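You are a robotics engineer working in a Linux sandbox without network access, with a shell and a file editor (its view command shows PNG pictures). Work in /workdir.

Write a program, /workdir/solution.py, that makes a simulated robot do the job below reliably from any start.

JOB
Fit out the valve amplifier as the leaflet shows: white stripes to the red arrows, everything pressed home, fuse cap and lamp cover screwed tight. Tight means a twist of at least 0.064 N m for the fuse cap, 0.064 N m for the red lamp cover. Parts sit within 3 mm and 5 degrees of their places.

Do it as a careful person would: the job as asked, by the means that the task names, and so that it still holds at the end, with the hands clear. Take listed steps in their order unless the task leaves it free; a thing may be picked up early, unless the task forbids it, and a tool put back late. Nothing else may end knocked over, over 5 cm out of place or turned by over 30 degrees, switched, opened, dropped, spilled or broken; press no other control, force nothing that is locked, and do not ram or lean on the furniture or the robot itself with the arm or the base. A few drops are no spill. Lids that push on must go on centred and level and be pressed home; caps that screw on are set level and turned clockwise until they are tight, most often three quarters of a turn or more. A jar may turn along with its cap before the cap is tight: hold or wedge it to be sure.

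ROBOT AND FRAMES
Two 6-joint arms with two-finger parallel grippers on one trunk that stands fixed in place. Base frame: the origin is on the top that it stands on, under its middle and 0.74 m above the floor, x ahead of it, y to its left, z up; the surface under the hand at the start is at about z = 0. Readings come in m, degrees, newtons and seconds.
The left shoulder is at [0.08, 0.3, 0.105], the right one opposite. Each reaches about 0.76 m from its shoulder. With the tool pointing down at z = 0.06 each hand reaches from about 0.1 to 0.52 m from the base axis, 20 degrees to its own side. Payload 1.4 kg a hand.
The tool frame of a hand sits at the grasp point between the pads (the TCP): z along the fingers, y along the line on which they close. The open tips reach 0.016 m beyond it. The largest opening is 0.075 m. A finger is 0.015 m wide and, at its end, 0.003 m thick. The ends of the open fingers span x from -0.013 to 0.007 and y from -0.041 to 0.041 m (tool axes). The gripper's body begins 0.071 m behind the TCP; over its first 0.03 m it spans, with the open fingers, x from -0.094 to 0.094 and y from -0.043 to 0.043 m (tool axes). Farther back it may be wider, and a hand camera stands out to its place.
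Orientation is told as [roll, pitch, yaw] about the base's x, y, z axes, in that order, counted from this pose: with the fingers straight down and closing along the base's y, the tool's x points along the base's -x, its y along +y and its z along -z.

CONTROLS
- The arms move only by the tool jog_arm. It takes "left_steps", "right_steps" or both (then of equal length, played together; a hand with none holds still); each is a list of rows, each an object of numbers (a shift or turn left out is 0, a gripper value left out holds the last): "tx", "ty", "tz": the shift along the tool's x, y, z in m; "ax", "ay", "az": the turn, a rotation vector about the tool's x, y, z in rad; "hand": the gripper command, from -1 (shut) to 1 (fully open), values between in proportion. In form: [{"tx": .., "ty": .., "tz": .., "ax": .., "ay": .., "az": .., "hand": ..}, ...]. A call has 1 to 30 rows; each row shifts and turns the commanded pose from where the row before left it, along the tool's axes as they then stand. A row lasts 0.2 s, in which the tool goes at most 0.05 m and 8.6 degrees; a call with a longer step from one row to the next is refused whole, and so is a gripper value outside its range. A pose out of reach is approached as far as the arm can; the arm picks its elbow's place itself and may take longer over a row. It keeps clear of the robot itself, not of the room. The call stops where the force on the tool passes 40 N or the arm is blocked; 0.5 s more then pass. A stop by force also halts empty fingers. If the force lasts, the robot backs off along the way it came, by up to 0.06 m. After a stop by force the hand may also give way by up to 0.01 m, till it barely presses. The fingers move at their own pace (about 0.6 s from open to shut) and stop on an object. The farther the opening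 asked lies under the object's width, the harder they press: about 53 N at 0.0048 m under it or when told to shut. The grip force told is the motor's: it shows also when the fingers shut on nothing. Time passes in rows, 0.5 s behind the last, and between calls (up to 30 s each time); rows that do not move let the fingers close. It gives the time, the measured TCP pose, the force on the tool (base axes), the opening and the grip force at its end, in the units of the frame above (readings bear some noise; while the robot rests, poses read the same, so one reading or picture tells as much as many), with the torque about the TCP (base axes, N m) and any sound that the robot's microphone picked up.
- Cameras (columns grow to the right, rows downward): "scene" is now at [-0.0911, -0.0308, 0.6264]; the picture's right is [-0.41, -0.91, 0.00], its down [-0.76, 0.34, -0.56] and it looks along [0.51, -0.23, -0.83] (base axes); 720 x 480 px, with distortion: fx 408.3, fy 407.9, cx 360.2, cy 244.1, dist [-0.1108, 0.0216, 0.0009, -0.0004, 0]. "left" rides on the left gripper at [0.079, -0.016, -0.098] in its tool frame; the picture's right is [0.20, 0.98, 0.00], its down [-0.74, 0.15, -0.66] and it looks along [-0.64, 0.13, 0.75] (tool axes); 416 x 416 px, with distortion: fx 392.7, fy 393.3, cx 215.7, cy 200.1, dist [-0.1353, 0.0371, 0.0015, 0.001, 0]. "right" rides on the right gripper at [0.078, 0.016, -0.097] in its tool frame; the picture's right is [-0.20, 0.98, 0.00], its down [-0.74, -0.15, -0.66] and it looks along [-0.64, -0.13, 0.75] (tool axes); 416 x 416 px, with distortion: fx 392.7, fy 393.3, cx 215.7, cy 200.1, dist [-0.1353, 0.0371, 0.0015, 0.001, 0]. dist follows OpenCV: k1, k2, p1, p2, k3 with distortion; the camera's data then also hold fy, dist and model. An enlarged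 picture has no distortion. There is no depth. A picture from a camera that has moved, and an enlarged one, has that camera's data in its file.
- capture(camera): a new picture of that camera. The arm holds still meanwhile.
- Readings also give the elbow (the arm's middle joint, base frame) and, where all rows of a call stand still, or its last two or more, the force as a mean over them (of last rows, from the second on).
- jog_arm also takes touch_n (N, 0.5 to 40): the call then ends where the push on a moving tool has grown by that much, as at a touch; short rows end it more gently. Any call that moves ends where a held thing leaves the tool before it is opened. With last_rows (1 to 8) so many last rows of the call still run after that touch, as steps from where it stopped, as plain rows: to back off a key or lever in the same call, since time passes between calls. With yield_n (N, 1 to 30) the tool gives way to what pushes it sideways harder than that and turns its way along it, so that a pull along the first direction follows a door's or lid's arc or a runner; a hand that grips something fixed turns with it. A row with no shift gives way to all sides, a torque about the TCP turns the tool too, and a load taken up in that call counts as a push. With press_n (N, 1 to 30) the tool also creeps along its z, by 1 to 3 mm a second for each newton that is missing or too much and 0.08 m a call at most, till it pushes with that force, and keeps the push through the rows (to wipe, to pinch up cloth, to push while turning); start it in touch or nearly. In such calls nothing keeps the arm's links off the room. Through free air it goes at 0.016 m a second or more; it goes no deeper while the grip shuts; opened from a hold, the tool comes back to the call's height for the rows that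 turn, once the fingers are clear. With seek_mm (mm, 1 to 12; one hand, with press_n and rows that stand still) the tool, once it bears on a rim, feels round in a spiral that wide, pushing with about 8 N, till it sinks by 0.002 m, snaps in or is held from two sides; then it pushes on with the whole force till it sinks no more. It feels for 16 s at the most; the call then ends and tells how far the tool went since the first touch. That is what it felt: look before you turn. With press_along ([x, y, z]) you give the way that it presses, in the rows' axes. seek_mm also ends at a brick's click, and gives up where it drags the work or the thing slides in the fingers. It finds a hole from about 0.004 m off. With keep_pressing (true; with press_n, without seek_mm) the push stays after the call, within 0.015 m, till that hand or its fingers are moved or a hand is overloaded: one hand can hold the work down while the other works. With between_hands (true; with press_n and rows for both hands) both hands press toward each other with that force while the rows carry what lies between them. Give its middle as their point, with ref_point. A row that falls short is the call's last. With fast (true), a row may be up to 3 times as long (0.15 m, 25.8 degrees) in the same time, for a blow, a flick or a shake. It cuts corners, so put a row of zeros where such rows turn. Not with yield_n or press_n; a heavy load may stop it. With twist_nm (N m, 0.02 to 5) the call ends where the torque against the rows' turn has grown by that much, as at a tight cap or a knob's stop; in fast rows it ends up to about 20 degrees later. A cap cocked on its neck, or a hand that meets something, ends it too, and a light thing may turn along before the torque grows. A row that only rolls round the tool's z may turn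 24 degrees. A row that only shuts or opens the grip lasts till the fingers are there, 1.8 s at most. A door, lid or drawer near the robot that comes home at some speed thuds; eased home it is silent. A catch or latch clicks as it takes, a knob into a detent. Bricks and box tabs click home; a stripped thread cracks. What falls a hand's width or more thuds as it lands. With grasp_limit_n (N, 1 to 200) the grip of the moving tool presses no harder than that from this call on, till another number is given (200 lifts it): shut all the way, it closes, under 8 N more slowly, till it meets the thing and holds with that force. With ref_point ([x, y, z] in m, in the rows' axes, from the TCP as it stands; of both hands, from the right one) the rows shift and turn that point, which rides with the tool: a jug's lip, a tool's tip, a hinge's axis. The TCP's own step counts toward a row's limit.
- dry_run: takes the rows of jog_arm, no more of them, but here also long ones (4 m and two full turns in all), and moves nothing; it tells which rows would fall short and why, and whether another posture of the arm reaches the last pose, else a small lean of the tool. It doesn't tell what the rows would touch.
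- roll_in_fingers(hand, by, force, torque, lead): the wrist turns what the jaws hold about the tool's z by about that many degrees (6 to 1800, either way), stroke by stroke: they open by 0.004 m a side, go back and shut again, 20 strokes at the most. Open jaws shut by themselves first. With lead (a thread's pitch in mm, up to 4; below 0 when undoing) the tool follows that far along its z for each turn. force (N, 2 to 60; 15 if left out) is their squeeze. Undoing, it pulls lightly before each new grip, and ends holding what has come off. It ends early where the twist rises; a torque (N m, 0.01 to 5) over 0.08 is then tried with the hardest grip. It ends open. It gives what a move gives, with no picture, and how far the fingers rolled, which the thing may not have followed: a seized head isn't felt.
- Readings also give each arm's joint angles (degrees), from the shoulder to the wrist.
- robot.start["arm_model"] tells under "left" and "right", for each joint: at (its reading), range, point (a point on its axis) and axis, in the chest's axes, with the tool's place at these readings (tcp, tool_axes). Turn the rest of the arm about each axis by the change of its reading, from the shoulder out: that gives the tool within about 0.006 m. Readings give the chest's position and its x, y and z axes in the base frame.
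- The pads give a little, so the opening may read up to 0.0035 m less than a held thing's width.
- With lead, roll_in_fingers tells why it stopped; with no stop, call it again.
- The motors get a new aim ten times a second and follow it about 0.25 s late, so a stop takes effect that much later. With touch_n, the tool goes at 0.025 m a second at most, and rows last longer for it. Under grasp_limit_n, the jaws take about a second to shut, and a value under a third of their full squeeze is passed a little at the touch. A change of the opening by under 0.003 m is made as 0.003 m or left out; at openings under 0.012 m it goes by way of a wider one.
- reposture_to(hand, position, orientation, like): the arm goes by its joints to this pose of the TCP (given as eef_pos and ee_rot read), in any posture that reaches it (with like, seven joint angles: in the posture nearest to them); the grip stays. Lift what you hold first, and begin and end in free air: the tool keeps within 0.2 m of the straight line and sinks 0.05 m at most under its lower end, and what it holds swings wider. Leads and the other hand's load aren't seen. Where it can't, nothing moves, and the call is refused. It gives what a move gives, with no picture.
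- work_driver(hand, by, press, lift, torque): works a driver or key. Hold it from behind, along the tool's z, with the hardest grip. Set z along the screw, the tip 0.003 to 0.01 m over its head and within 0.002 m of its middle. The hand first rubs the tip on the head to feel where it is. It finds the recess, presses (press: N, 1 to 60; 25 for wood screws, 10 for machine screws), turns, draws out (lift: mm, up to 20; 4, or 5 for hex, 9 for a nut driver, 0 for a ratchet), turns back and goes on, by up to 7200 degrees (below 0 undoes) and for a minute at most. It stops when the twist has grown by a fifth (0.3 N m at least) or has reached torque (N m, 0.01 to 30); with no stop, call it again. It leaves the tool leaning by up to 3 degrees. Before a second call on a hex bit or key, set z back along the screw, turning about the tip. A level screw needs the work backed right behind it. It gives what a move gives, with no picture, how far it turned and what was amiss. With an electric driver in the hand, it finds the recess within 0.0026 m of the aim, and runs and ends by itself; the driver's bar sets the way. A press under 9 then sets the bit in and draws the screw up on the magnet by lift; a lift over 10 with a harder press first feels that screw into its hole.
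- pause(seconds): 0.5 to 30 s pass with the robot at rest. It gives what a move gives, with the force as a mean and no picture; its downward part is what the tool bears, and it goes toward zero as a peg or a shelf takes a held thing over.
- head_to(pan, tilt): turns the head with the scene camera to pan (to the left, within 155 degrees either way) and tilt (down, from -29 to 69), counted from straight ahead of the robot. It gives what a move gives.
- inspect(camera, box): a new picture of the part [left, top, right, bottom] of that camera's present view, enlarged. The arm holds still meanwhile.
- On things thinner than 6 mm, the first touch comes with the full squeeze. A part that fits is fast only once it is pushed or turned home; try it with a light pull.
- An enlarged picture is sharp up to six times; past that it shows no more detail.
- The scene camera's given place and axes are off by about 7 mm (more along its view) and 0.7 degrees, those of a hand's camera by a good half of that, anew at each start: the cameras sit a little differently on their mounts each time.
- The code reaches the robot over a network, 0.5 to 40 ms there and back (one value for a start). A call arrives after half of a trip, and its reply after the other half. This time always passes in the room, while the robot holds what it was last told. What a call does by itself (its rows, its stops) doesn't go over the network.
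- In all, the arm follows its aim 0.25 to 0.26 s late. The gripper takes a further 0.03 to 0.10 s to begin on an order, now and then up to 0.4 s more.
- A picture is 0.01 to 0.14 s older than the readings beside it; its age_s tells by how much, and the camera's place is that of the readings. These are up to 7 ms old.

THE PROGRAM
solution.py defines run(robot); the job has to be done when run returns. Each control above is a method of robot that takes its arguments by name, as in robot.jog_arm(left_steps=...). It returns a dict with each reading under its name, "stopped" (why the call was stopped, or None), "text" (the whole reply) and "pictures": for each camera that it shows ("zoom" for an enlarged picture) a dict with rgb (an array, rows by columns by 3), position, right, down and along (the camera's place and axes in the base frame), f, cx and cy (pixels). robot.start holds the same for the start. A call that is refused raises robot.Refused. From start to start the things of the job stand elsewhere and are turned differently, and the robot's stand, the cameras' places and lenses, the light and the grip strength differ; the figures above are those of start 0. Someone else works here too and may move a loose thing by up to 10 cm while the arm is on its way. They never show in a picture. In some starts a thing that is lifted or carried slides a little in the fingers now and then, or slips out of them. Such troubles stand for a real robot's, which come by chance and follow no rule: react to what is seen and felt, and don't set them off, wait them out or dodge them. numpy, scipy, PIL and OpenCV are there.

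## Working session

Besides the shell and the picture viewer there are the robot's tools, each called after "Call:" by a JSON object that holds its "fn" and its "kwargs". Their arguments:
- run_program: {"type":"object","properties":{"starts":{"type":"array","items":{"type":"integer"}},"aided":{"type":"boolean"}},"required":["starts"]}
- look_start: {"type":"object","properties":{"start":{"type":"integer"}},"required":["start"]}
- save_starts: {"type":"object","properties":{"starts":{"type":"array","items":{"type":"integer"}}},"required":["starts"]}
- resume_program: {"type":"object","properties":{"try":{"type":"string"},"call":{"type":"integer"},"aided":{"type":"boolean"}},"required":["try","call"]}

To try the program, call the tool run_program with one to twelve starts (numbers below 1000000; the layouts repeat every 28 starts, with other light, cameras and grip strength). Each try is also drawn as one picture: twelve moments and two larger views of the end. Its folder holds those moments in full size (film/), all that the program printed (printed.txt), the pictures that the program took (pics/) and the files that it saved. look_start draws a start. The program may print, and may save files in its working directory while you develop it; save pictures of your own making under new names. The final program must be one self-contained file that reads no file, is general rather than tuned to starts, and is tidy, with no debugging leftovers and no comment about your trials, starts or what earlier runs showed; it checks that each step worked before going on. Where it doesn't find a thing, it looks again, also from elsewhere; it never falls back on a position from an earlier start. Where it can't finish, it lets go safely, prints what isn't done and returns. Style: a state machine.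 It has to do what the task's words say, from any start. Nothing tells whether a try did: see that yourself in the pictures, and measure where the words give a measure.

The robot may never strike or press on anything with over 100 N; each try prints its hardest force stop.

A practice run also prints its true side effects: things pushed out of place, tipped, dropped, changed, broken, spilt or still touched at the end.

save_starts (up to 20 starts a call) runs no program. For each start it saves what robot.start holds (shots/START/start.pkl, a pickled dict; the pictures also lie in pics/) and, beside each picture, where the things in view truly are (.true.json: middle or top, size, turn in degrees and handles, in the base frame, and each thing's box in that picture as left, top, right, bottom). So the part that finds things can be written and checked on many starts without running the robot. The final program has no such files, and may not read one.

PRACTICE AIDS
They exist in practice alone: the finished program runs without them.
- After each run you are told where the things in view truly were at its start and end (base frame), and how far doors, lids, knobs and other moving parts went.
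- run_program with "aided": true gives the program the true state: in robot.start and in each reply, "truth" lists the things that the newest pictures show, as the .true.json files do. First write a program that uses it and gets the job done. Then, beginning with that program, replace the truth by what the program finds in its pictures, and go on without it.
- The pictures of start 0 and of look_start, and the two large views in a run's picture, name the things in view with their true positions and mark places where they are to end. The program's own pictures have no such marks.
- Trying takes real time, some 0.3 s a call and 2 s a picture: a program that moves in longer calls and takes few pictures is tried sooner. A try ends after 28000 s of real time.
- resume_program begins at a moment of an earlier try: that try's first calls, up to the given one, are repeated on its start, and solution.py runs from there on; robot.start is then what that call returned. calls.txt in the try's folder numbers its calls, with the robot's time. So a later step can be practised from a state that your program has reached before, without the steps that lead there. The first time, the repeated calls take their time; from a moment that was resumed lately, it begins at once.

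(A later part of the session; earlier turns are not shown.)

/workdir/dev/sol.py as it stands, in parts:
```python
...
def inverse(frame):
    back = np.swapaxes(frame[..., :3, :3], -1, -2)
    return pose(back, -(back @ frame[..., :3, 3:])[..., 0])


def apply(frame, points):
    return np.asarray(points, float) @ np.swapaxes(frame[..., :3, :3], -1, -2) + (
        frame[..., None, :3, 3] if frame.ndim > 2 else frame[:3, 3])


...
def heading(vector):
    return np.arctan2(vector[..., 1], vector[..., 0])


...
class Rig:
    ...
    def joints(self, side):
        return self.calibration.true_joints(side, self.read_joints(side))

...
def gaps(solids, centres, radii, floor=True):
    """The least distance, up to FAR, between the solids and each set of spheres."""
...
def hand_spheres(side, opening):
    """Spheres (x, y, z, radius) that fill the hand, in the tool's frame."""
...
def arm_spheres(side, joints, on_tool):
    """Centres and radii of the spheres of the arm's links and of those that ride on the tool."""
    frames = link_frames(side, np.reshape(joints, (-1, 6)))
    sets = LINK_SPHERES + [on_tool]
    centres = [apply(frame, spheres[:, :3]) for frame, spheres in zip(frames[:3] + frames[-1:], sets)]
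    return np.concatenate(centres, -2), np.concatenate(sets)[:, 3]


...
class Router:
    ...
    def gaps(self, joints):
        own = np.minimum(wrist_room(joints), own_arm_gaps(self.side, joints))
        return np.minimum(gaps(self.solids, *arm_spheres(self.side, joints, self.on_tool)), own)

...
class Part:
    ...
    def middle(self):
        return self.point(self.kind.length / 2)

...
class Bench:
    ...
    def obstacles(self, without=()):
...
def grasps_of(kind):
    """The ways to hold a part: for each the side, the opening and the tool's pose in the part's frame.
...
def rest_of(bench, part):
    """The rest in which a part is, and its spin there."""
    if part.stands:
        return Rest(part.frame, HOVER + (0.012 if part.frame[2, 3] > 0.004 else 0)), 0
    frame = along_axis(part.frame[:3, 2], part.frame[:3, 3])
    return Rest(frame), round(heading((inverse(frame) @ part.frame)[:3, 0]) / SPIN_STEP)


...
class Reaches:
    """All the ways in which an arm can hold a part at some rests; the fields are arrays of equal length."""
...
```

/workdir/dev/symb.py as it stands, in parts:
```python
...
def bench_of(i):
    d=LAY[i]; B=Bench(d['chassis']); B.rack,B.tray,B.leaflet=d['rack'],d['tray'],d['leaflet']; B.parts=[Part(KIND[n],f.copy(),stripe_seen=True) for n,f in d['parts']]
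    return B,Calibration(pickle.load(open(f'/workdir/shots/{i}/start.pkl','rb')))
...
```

```bash
cd /workdir/dev; cat > why.py <<'E'
from symb import *
import collections
n=0
for i in range(28):
    B,C=bench_of(i); parts=B.parts
    for p in parts:
        rest,spin=rest_of(B,p); G=grasps_of(p.kind)
        if len(Reaches(C,B.obstacles([p]),[rest],G).cost): continue
        B.parts=[]; alone=len(Reaches(C,B.obstacles(),[rest],G).cost); free=Reaches(C,[],[rest],G); o=''
        if not alone and len(free.cost):
            sol=B.obstacles(); best=(-1,)
            for k in range(len(free.cost)):
                side,op,T=G[free.grasp[k]]; sp=arm_spheres(side,free.joints[k],hand_spheres(side,op)); g=[gaps([s],*sp,floor=False)[0] for s in sol]
                best=max(best,(min(g),int(np.argmin(g)),side,round(np.arctan2(-T[0,2],-T[2,2])/DEG),int(free.spin[k])))
            o='gap %.1f'%(best[0]*1000)+str(best[1:])
        B.parts=parts; n+=1; l=inverse(B.chassis)@p.frame
        print(i,p.kind.name,apply(inverse(B.chassis),p.middle)*1000,'h%.0f'%(heading(l[:3,2])/DEG),'base',p.middle[:2]*1000,'NEIGHBOUR' if alone else 'REACH' if not len(free.cost) else 'FIX',len(free.cost),o)
print(n)
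E
python3 why.py
```

```text
0 blue capacitor [124.5 180.   16. ] h125 base [465. -98.] FIX 141 gap -0.5(7, 'right', -105, 12)
0 short valve [146.5 124.   14. ] h176 base [ 487. -154.] NEIGHBOUR 32 
0 fuse cap [ 268.5 -379.     9. ] h0 base [ 609. -657.] REACH 0 
1 tall valve [192.5 308.   15. ] h-144 base [533.  30.] NEIGHBOUR 56 
1 rectifier valve [171.5 237.   18. ] h59 base [512. -41.] FIX 10 gap -2.9(7, 'right', 120, 0)
1 valve shield [ 239.5 -318.    17. ] h90 base [ 580. -596.] FIX 22 gap -8.7(16, 'right', 68, 23)
1 fuse cap [ 265.5 -356.     9. ] h0 base [ 606. -634.] NEIGHBOUR 3 
2 blue capacitor [173.5 251.   17. ] h-110 base [514. 323.] FIX 103 gap 2.6(14, 'left', -90, 12)
2 red lamp cover [ -59.5 -289.    16. ] h-69 base [ 281. -217.] FIX 46 gap 0.6(28, 'right', -90, 12)
3 short valve [-149.5  -82.    14. ] h175 base [ 191. -360.] FIX 12 gap -7.0(13, 'right', -90, 11)
3 short valve [270.5 305.   14. ] h65 base [611.  27.] REACH 0 
4 blue capacitor [143.5 159.   16. ] h149 base [484.  81.] NEIGHBOUR 89 
4 short valve [136.5 114.   14. ] h153 base [477.  36.] NEIGHBOUR 55 
6 red lamp cover [  -2.5 -216.     8. ] h-25 base [ 338. -494.] FIX 4 gap -4.6(7, 'right', 79, 0)
6 cream knob [ 240.5 -376.     9. ] h0 base [ 581. -654.] REACH 0 
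7 blue capacitor [252.5 315.   17. ] h74 base [593.  37.] REACH 0 
7 short valve [-171.5 -106.    14. ] h148 base [ 169. -384.] FIX 2 gap -1.8(12, 'right', -105, 11)
7 red lamp cover [  95.5 -253.    17. ] h92 base [ 436. -531.] FIX 32 gap 0.0(15, 'right', -105, 11)
8 rectifier valve [291.5 295.   17. ] h101 base [632. 317.] REACH 0 
9 blue capacitor [161.5 252.   17. ] h87 base [502.  74.] FIX 82 gap -6.0(14, 'left', 90, 0)
9 red lamp cover [-120.5  -15.     9. ] h-48 base [ 220. -193.] NEIGHBOUR 13 
10 tall valve [139.5 196.   16. ] h56 base [480.  18.] FIX 57 gap 1.1(7, 'right', 120, 1)
11 red lamp cover [ -91.5 -319.    17. ] h-79 base [ 249. -497.] FIX 13 gap -1.8(28, 'right', 90, 1)
11 cream knob [ 210.5 -258.     9. ] h0 base [ 551. -436.] NEIGHBOUR 39 
11 cream knob [ -33.5 -222.    14. ] h21 base [ 307. -400.] FIX 11 gap -1.2(15, 'right', 90, 0)
12 tall valve [130.5  87.   15. ] h86 base [471.   9.] FIX 59 gap -3.9(7, 'left', -68, 12)
12 blue capacitor [ 69.5 376.   17. ] h3 base [410. 298.] FIX 29 gap 0.1(14, 'left', 90, 0)
12 cream knob [-170.5 -460.     9. ] h0 base [ 170. -538.] NEIGHBOUR 140 
13 blue capacitor [-58.5 371.   17. ] h175 base [282. 193.] FIX 127 gap -2.5(14, 'left', -68, 13)
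13 blue capacitor [ 25.5 209.   16. ] h-3 base [366.  31.] FIX 47 gap -8.5(14, 'left', 90, 23)
14 valve shield [ 254.5 -417.    18. ] h-78 base [ 595. -595.] REACH 0 
14 cream knob [ 129.  -272.7    8.5] h0 base [ 469.5 -450.7] FIX 100 gap -0.3(15, 'right', 24, 12)
16 short valve [134.5  72.   14. ] h84 base [ 475. -206.] FIX 40 gap 1.5(7, 'right', -79, 12)
16 valve shield [  88.5 -477.    18. ] h1 base [ 429. -755.] FIX 3 gap -8.8(18, 'right', 120, 23)
16 red lamp cover [ 149.5 -152.     9. ] h-164 base [ 490. -430.] FIX 6 gap -18.4(8, 'right', -68, 12)
17 blue capacitor [142.5 152.   17. ] h2 base [483. -26.] FIX 21 gap -1.8(9, 'left', 120, 23)
17 cream knob [-208.5 -113.     9. ] h0 base [ 132. -291.] REACH 0 
18 short valve [-150.5  -70.    14. ] h-178 base [ 190. -348.] FIX 12 gap -8.6(7, 'right', -90, 11)
18 valve shield [ 159.5 -463.    18. ] h-164 base [ 500. -741.] FIX 8 gap -26.5(18, 'right', -40, 13)
18 red lamp cover [ -20.5 -376.     8. ] h-165 base [ 320. -654.] FIX 11 gap 2.3(15, 'right', -45, 12)
18 cream knob [ 261.5 -262.     9. ] h0 base [ 602. -540.] REACH 0 
18 cream knob [ 123.5 -306.    10. ] h-17 base [ 464. -584.] REACH 0 
18 cream knob [  77.5 -466.     9. ] h0 base [ 418. -744.] FIX 5 gap -9.8(18, 'right', 32, 19)
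21 valve shield [ 137.5 -144.    18. ] h-176 base [ 478. -322.] FIX 71 gap 2.8(8, 'right', -79, 11)
21 cream knob [  42.5 -213.    10. ] h-77 base [ 383. -391.] FIX 1 gap -3.8(8, 'right', 90, 0)
22 valve shield [ 200.5 -262.    18. ] h148 base [ 541. -540.] FIX 51 gap 1.3(7, 'right', -60, 13)
22 red lamp cover [ 275.5 -290.     9. ] h12 base [ 616. -568.] REACH 0 
22 cream knob [ 132.5 -149.     9. ] h0 base [ 473. -427.] FIX 103 gap 2.7(7, 'right', -16, 5)
25 red lamp cover [ 152.5 -180.     9. ] h-34 base [ 493. -358.] FIX 2 gap -24.2(8, 'right', 120, 0)
26 cream knob [ -91.5 -463.     9. ] h0 base [ 249. -641.] NEIGHBOUR 116 
27 short valve [322.5 290.   14. ] h-25 base [663.  12.] REACH 0 
27 short valve [134.5 189.   14. ] h45 base [475. -89.] FIX 13 gap 1.6(9, 'right', 105, 1)
27 cream knob [  70.5 -213.    10. ] h69 base [ 411. -491.] FIX 1 gap -35.2(8, 'right', 90, 0)
53
```

```bash
cd /workdir; ls; ls src dev; wc -l src/*.py
```

```text
build.sh
dev
mont.py
pics
runs
shots
solution.py
src
start0
dev:
__pycache__
data.py
e1.py
e2.py
e3.py
e4.py
e5.py
e6.py
exp.py
kin0.py
layouts.pkl
sol.py
symb.py
why.py

src:
10_geometry.py
20_calibration.py
30_rig.py
40_space.py
50_parts.py
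60_vision.py
70_plan.py
  177 src/10_geometry.py
  292 src/20_calibration.py
  159 src/30_rig.py
  232 src/40_space.py
  223 src/50_parts.py
  309 src/60_vision.py
  182 src/70_plan.py
 1574 total
```

```bash
cd /workdir; cat src/00*.py src/10_geometry.py src/30_rig.py
```

```text
"""Fits out the valve amplifier in the order of its leaflet."""
import functools
import itertools
from dataclasses import dataclass, field

import cv2
import numpy as np
from scipy.ndimage import minimum_filter1d
from scipy.sparse.csgraph import dijkstra
from scipy.spatial import ConvexHull
from scipy.spatial.transform import Rotation

# ----------------------------------------------------------------------------
# Geometry and kinematics (metres and radians; poses are 4 x 4 matrices)
# ----------------------------------------------------------------------------

DEG = np.pi / 180
UP = np.array([0.0, 0.0, 1.0])
TOOL_DOWN = np.diag([-1.0, 1.0, -1.0])
SIDES = {"left": 1, "right": -1}
JOINT_LOW = np.array([-148, -88, 2, -88, 2, -118]) * DEG
JOINT_HIGH = np.array([173, 118, 175, 88, 178, 118]) * DEG
SHOULDER_OFFSET, UPPER_ARM, FOREARM, WRIST_DROP = 0.02, 0.264, (0.245, 0.0, 0.06), 0.074
WRIST_TO_TCP = np.array([-0.044, 0.0, -0.1663])


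class Trouble(Exception):
    """A step has not worked."""


def axis_turn(axis, angle):
    """Rotation matrices about the x, y or z axis (0, 1, 2) for one angle or an array of them."""
    angle = np.asarray(angle, float)
    i, j = (axis + 1) % 3, (axis + 2) % 3
    turn = np.zeros(angle.shape + (3, 3))
    turn[..., axis, axis] = 1
    turn[..., i, i] = turn[..., j, j] = np.cos(angle)
    turn[..., j, i] = np.sin(angle)
    turn[..., i, j] = -turn[..., j, i]
    return turn


def pose(turn=np.eye(3), place=(0.0, 0.0, 0.0)):
    turn, place = np.asarray(turn), np.asarray(place)
    result = np.zeros(np.broadcast_shapes(turn.shape[:-2], place.shape[:-1]) + (4, 4))
    result[..., :3, :3], result[..., :3, 3], result[..., 3, 3] = turn, place, 1
    return result


def flat_pose(x, y, yaw, z=0.0):
    return pose(axis_turn(2, yaw), (x, y, z))


def inverse(frame):
    back = np.swapaxes(frame[..., :3, :3], -1, -2)
    return pose(back, -(back @ frame[..., :3, 3:])[..., 0])


def apply(frame, points):
    return np.asarray(points, float) @ np.swapaxes(frame[..., :3, :3], -1, -2) + (
        frame[..., None, :3, 3] if frame.ndim > 2 else frame[:3, 3])


def shifted(frame, shift):
    result = np.array(frame)
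    result[..., :3, 3] += shift
    return result


def from_step(step):
    """The pose made by a shift and a rotation vector."""
    return pose(cv2.Rodrigues(np.asarray(step[3:], float))[0], step[:3])


def step_between(start, end):
    """Shift and rotation vector from one pose to another, in the axes of the first."""
    change = inverse(start) @ end
    return np.concatenate([change[..., :3, 3], Rotation.from_matrix(change[..., :3, :3]).as_rotvec()], -1)


def unit(vector):
    return vector / np.maximum(np.linalg.norm(vector, axis=-1, keepdims=True), 1e-12)


def wrap(angle):
    return (angle + np.pi) % (2 * np.pi) - np.pi


def heading(vector):
    return np.arctan2(vector[..., 1], vector[..., 0])


def along_axis(axis, place, hint=UP):
    """A pose whose z is the axis and whose x lies toward the hint."""
    z = unit(np.asarray(axis, float))
    if abs(z @ unit(np.asarray(hint, float))) > 0.99:
        hint = np.eye(3)[np.argmin(abs(z))]
    x = unit(hint - z * (z @ hint))
    return pose(np.column_stack([x, np.cross(z, x), z]), place)


def arm_root(side):
    return np.array([0.06, 0.3 * SIDES[side], 0.105])


def link_frames(side, joints):
    """Frames of the upper arm, forearm, wrist, wrist's end and tool."""
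    sign, q = SIDES[side], np.moveaxis(np.asarray(joints), -1, 0)
    turn = axis_turn(2, -sign * q[0])
    place = arm_root(side) + turn[..., 0] * SHOULDER_OFFSET
    frames = []
    for bend, link in ((q[1], (0, 0, UPPER_ARM)), (q[2] - np.pi / 2, FOREARM), (q[3] - np.pi / 2, (0, 0, -WRIST_DROP))):
        turn = turn @ axis_turn(1, bend)
        frames.append(pose(turn, place))
        place = place + turn @ np.array(link)
    turn = turn @ axis_turn(0, sign * (q[4] - np.pi / 2))
    frames.append(pose(turn, place))
    turn = turn @ axis_turn(2, sign * q[5])
    return frames + [pose(turn @ TOOL_DOWN, place + turn @ WRIST_TO_TCP)]


def tool_pose(side, joints):
    return link_frames(side, joints)[-1]


def joints_for(side, tool):
    """Elbow-up joint angles for tool poses; not a number where the arm is too short."""
    sign, turn = SIDES[side], tool[..., :3, :3] @ TOOL_DOWN
    wrist = tool[..., :3, 3] - turn @ WRIST_TO_TCP - arm_root(side)
    swing = heading(wrist)
    rest = axis_turn(2, -swing) @ turn
    pitch = np.arctan2(rest[..., 0, 2], rest[..., 2, 2])
    out = np.hypot(wrist[..., 0], wrist[..., 1]) - SHOULDER_OFFSET + WRIST_DROP * np.sin(pitch)
    up = wrist[..., 2] + WRIST_DROP * np.cos(pitch)
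    fore = np.linalg.norm(FOREARM)
    cosine = (out ** 2 + up ** 2 - UPPER_ARM ** 2 - fore ** 2) / (2 * UPPER_ARM * fore)
    bend = np.arccos(np.where(abs(cosine) <= 1, cosine, np.nan))
    shoulder = np.arctan2(out, up) - np.arctan2(fore * np.sin(bend), UPPER_ARM + fore * cosine)
    elbow = bend + np.arctan2(FOREARM[2], FOREARM[0])
    return np.stack([-sign * swing, shoulder, elbow, pitch + np.pi - shoulder - elbow,
                     np.pi / 2 - sign * np.arcsin(np.clip(rest[..., 1, 2], -1, 1)),
                     sign * np.arctan2(rest[..., 1, 0], rest[..., 1, 1])], -1)


def wrist_room(joints):
    """How far the wrist is from coming over the first joint's axis, where the arm loses its way."""
    q = np.moveaxis(np.asarray(joints), -1, 0)
    return (SHOULDER_OFFSET + UPPER_ARM * np.sin(q[1]) + FOREARM[0] * np.sin(q[1] + q[2]) - FOREARM[2] * np.cos(q[1] + q[2])
            + WRIST_DROP * np.sin(q[1] + q[2] + q[3]) - 0.04)


def joint_margin(joints):
    """How far a posture is from the joints' ends and from the stretched or sideways-locked arm."""
    low = np.maximum(JOINT_LOW, np.array([-148, -88, 30, -88, 12, -118]) * DEG)
    high = np.minimum(JOINT_HIGH, np.array([173, 118, 175, 88, 168, 118]) * DEG)
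    return np.nan_to_num(np.minimum(joints - low, high - joints).min(-1), nan=-1.0)


def gravity_torques(side, joints):
    """Rough torque of the arm's own weight about each joint."""
    upper, fore, wrist, end, tool = link_frames(side, joints)
    places = [frame[:3, 3] for frame in (upper, fore, wrist, end)]
    masses = [(1.3, (places[0] + places[1]) / 2), (1.0, (places[1] + places[2]) / 2),
              (0.8, (places[2] + places[3]) / 2), (0.75, places[3] + 0.07 * tool[:3, 2])]
    axes = [upper[:3, 1]] * 3 + [end[:3, 0] * SIDES[side]]
    torques = np.zeros(6)
    for k, (place, axis) in enumerate(zip(places, axes)):
        lever = sum(mass * (centre - place) for mass, centre in masses[k:])
        torques[k + 1] = 9.81 * (lever[0] * axis[1] - lever[1] * axis[0])
    return torques


def slopes(function, point, size=1e-5):
    """Value and Jacobian of a function, by differences."""
    value = function(point)
    return value, np.stack([(function(point + size * e) - value) / size for e in np.eye(len(point))], -1)


# ----------------------------------------------------------------------------
# The robot, moved in true (calibrated) poses
# ----------------------------------------------------------------------------

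FULL_OPENING = 0.075
ROW_SECONDS = 0.2
ROW_KEYS = ("tx", "ty", "tz", "ax", "ay", "az")


def straight_poses(start, end, count):
    """Evenly spaced poses after the start, up to the end."""
    step = step_between(start, end)
    shares = np.arange(1, count + 1)[:, None] / count
    return start @ pose(Rotation.from_rotvec(shares * step[3:]).as_matrix(), shares * step[:3])


class Rig:
    """The arms, the head and the cameras."""

    def __init__(self, robot):
        self.robot, self.reply = robot, robot.start
        self.calibration = Calibration(robot.start)
        self.commanded = {side: read_tool(robot.start, side) for side in SIDES}
        self.lenses = {name: Picture(name, data) for name, data in robot.start["pictures"].items()}
        self.aim = {side: FULL_OPENING for side in SIDES}

    def call(self, control, **arguments):
        try:
            reply = getattr(self.robot, control)(**arguments)
        except self.robot.Refused as refusal:
            raise Trouble(f"{control} was refused: {refusal}") from None
        if "left_eef_pos" in reply:
            self.reply = reply
            for side in SIDES:
                self.calibration.arm_moved(side, self.read_joints(side))
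        return reply

    def read_joints(self, side):
        joints = joints_for(side, read_tool(self.reply, side))
        told = np.array(self.reply[side + "_joint angles"])[[0, 1, 3, 4, 5, 6]] * DEG
        return joints if np.all(abs(joints - told) < 1 * DEG) else told

    def joints(self, side):
        return self.calibration.true_joints(side, self.read_joints(side))

    def tool(self, side):
        return tool_pose(side, self.joints(side))

    def width(self, side):
        return self.reply[side + "_width"]

    def force(self, side):
        return np.array(self.reply[side + "_contact_force"])

    # Looking

    def turn_head(self, point):
        offset = point - self.lenses["scene"].told[:3, 3]
        tilt = np.arctan2(-offset[2], np.hypot(offset[0], offset[1]))
        self.call("head_to", pan=float(np.clip(heading(offset) / DEG, -150, 150)), tilt=float(np.clip(tilt / DEG, -25, 68)))
        self.calibration.head_moved()
        return self.look("scene")

    def look(self, camera):
        picture = Picture(camera, self.call("capture", camera=camera)["pictures"][camera])
        self.calibration.locate(picture)
        self.lenses[camera] = picture
        return picture

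    def lens(self, camera):
        """The camera as it stands now, for telling where things will show."""
        lens = self.lenses[camera]
        view = Picture.__new__(Picture)
        view.__dict__.update(lens.__dict__)
        if camera != "scene":
            view.told = read_tool(self.reply, camera) @ self.calibration.nominal_mount[camera]
        self.calibration.locate(view)
        return view

    def look_closely(self, camera, points, border=0.01):
        """An enlarged picture of these points, or None if they are out of view."""
        lens, points = self.lens(camera), np.reshape(points, (-1, 3))
        pixels = lens.project(points)
        if pixels.min() < -2000 or not lens.holds(pixels.mean(0), 4):
            return None
        half = (np.ptp(pixels, axis=0) / 2 + border / lens.scale_at(points.mean(0)))
        half = np.maximum(half, lens.size / 12)
        middle = (pixels.min(0) + pixels.max(0)) / 2
        low, high = np.maximum(middle - half, 0), np.minimum(middle + half, lens.size - 1)
        if np.all(high - low > 0.8 * lens.size):
            return self.look(camera)
        reply = self.call("inspect", camera=camera, box=[int(round(v)) for v in (*low, *high)])
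        picture = Picture(camera, reply["pictures"]["zoom"])
        self.calibration.locate(picture)
        return picture

    # Moving

    def jog(self, side, joints, opening=None, **options):
        """Runs through true postures, one for each row; returns the last reply."""
        joints = np.reshape(joints, (-1, 6))
        anchors = np.unique(np.r_[np.arange(0, len(joints), 5), len(joints) - 1])
        errors = np.array([joints[k] - self.calibration.read_joints(side, joints[k]) for k in anchors])
        errors = np.column_stack([np.interp(np.arange(len(joints)), anchors, column) for column in errors.T])
        poses = tool_pose(side, np.clip(joints - errors, JOINT_LOW, JOINT_HIGH))
        steps = step_between(np.concatenate([self.commanded[side][None], poses[:-1]]), poses)
        rows = [dict(zip(ROW_KEYS, map(float, step))) for step in steps]
        if opening is not None:
            rows[0]["hand"] = self.grip_command(side, opening)
        for first in range(0, len(rows), 30):
            reply = self.call("jog_arm", **{side + "_steps": rows[first:first + 30]}, **options)
            if reply["stopped"] or "out of reach" in reply["text"]:
                self.relax(side)
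                raise Trouble(f"the {side} arm did not get through its move: {reply['stopped'] or 'out of reach'}")
        self.commanded[side] = poses[-1]
        return reply

    def relax(self, side):
        """Makes the pose in which the arm stands its commanded one."""
        self.call("reposture_to", hand=side, position=self.reply[side + "_eef_pos"], orientation=self.reply[side + "_ee_rot"])
        self.commanded[side] = read_tool(self.reply, side)

    def grip_command(self, side, opening):
        self.aim[side] = float(np.clip(opening, 0, FULL_OPENING))
        return 2 * self.aim[side] / FULL_OPENING - 1

    def glide(self, side, target, speed=0.1, opening=None, **options):
        """Moves the tool in a straight line, easing off at the end."""
        start = self.tool(side)
        step = step_between(start, target)
        count = max(1, int(np.ceil(max(np.linalg.norm(step[:3]) / (speed * ROW_SECONDS), np.linalg.norm(step[3:]) / (6 * DEG)))))
        joints = joints_for(side, straight_poses(start, target, count))
        if np.isnan(joints).any():
            raise Trouble("a pose is out of reach")
        return self.jog(side, joints, opening, **options)

    def settle(self, side, target, tolerance=0.0006, point=(0, 0, 0), tries=4):
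        """Corrects the soft arm until a point of the tool is where the target has it; returns the miss."""
        for attempt in range(tries + 1):
            tool = self.tool(side)
            miss = np.linalg.norm(apply(tool, point) - apply(target, point))
            twist = np.linalg.norm(step_between(tool, target)[3:])
            if (miss < tolerance and twist < 0.8 * DEG) or attempt == tries:
                return miss
            self.commanded[side] = read_tool(self.reply, side)
            if self.glide(side, target)["stopped"]:
                raise Trouble("the hand met something")

    def stay(self, side, count=1, opening=None, **options):
        """Rows that leave the tool where it is, for the fingers or for pressing."""
        rows = [{"tz": 0.0} for _ in range(count)]
        if opening is not None:
            rows[0]["hand"] = self.grip_command(side, opening)
        reply = self.call("jog_arm", **{side + "_steps": rows}, **options)
        if reply["stopped"] or "press_n" in options:
            self.commanded[side] = read_tool(reply, side)
        return reply
cat: 'src/00*.py': No such file or directory
```

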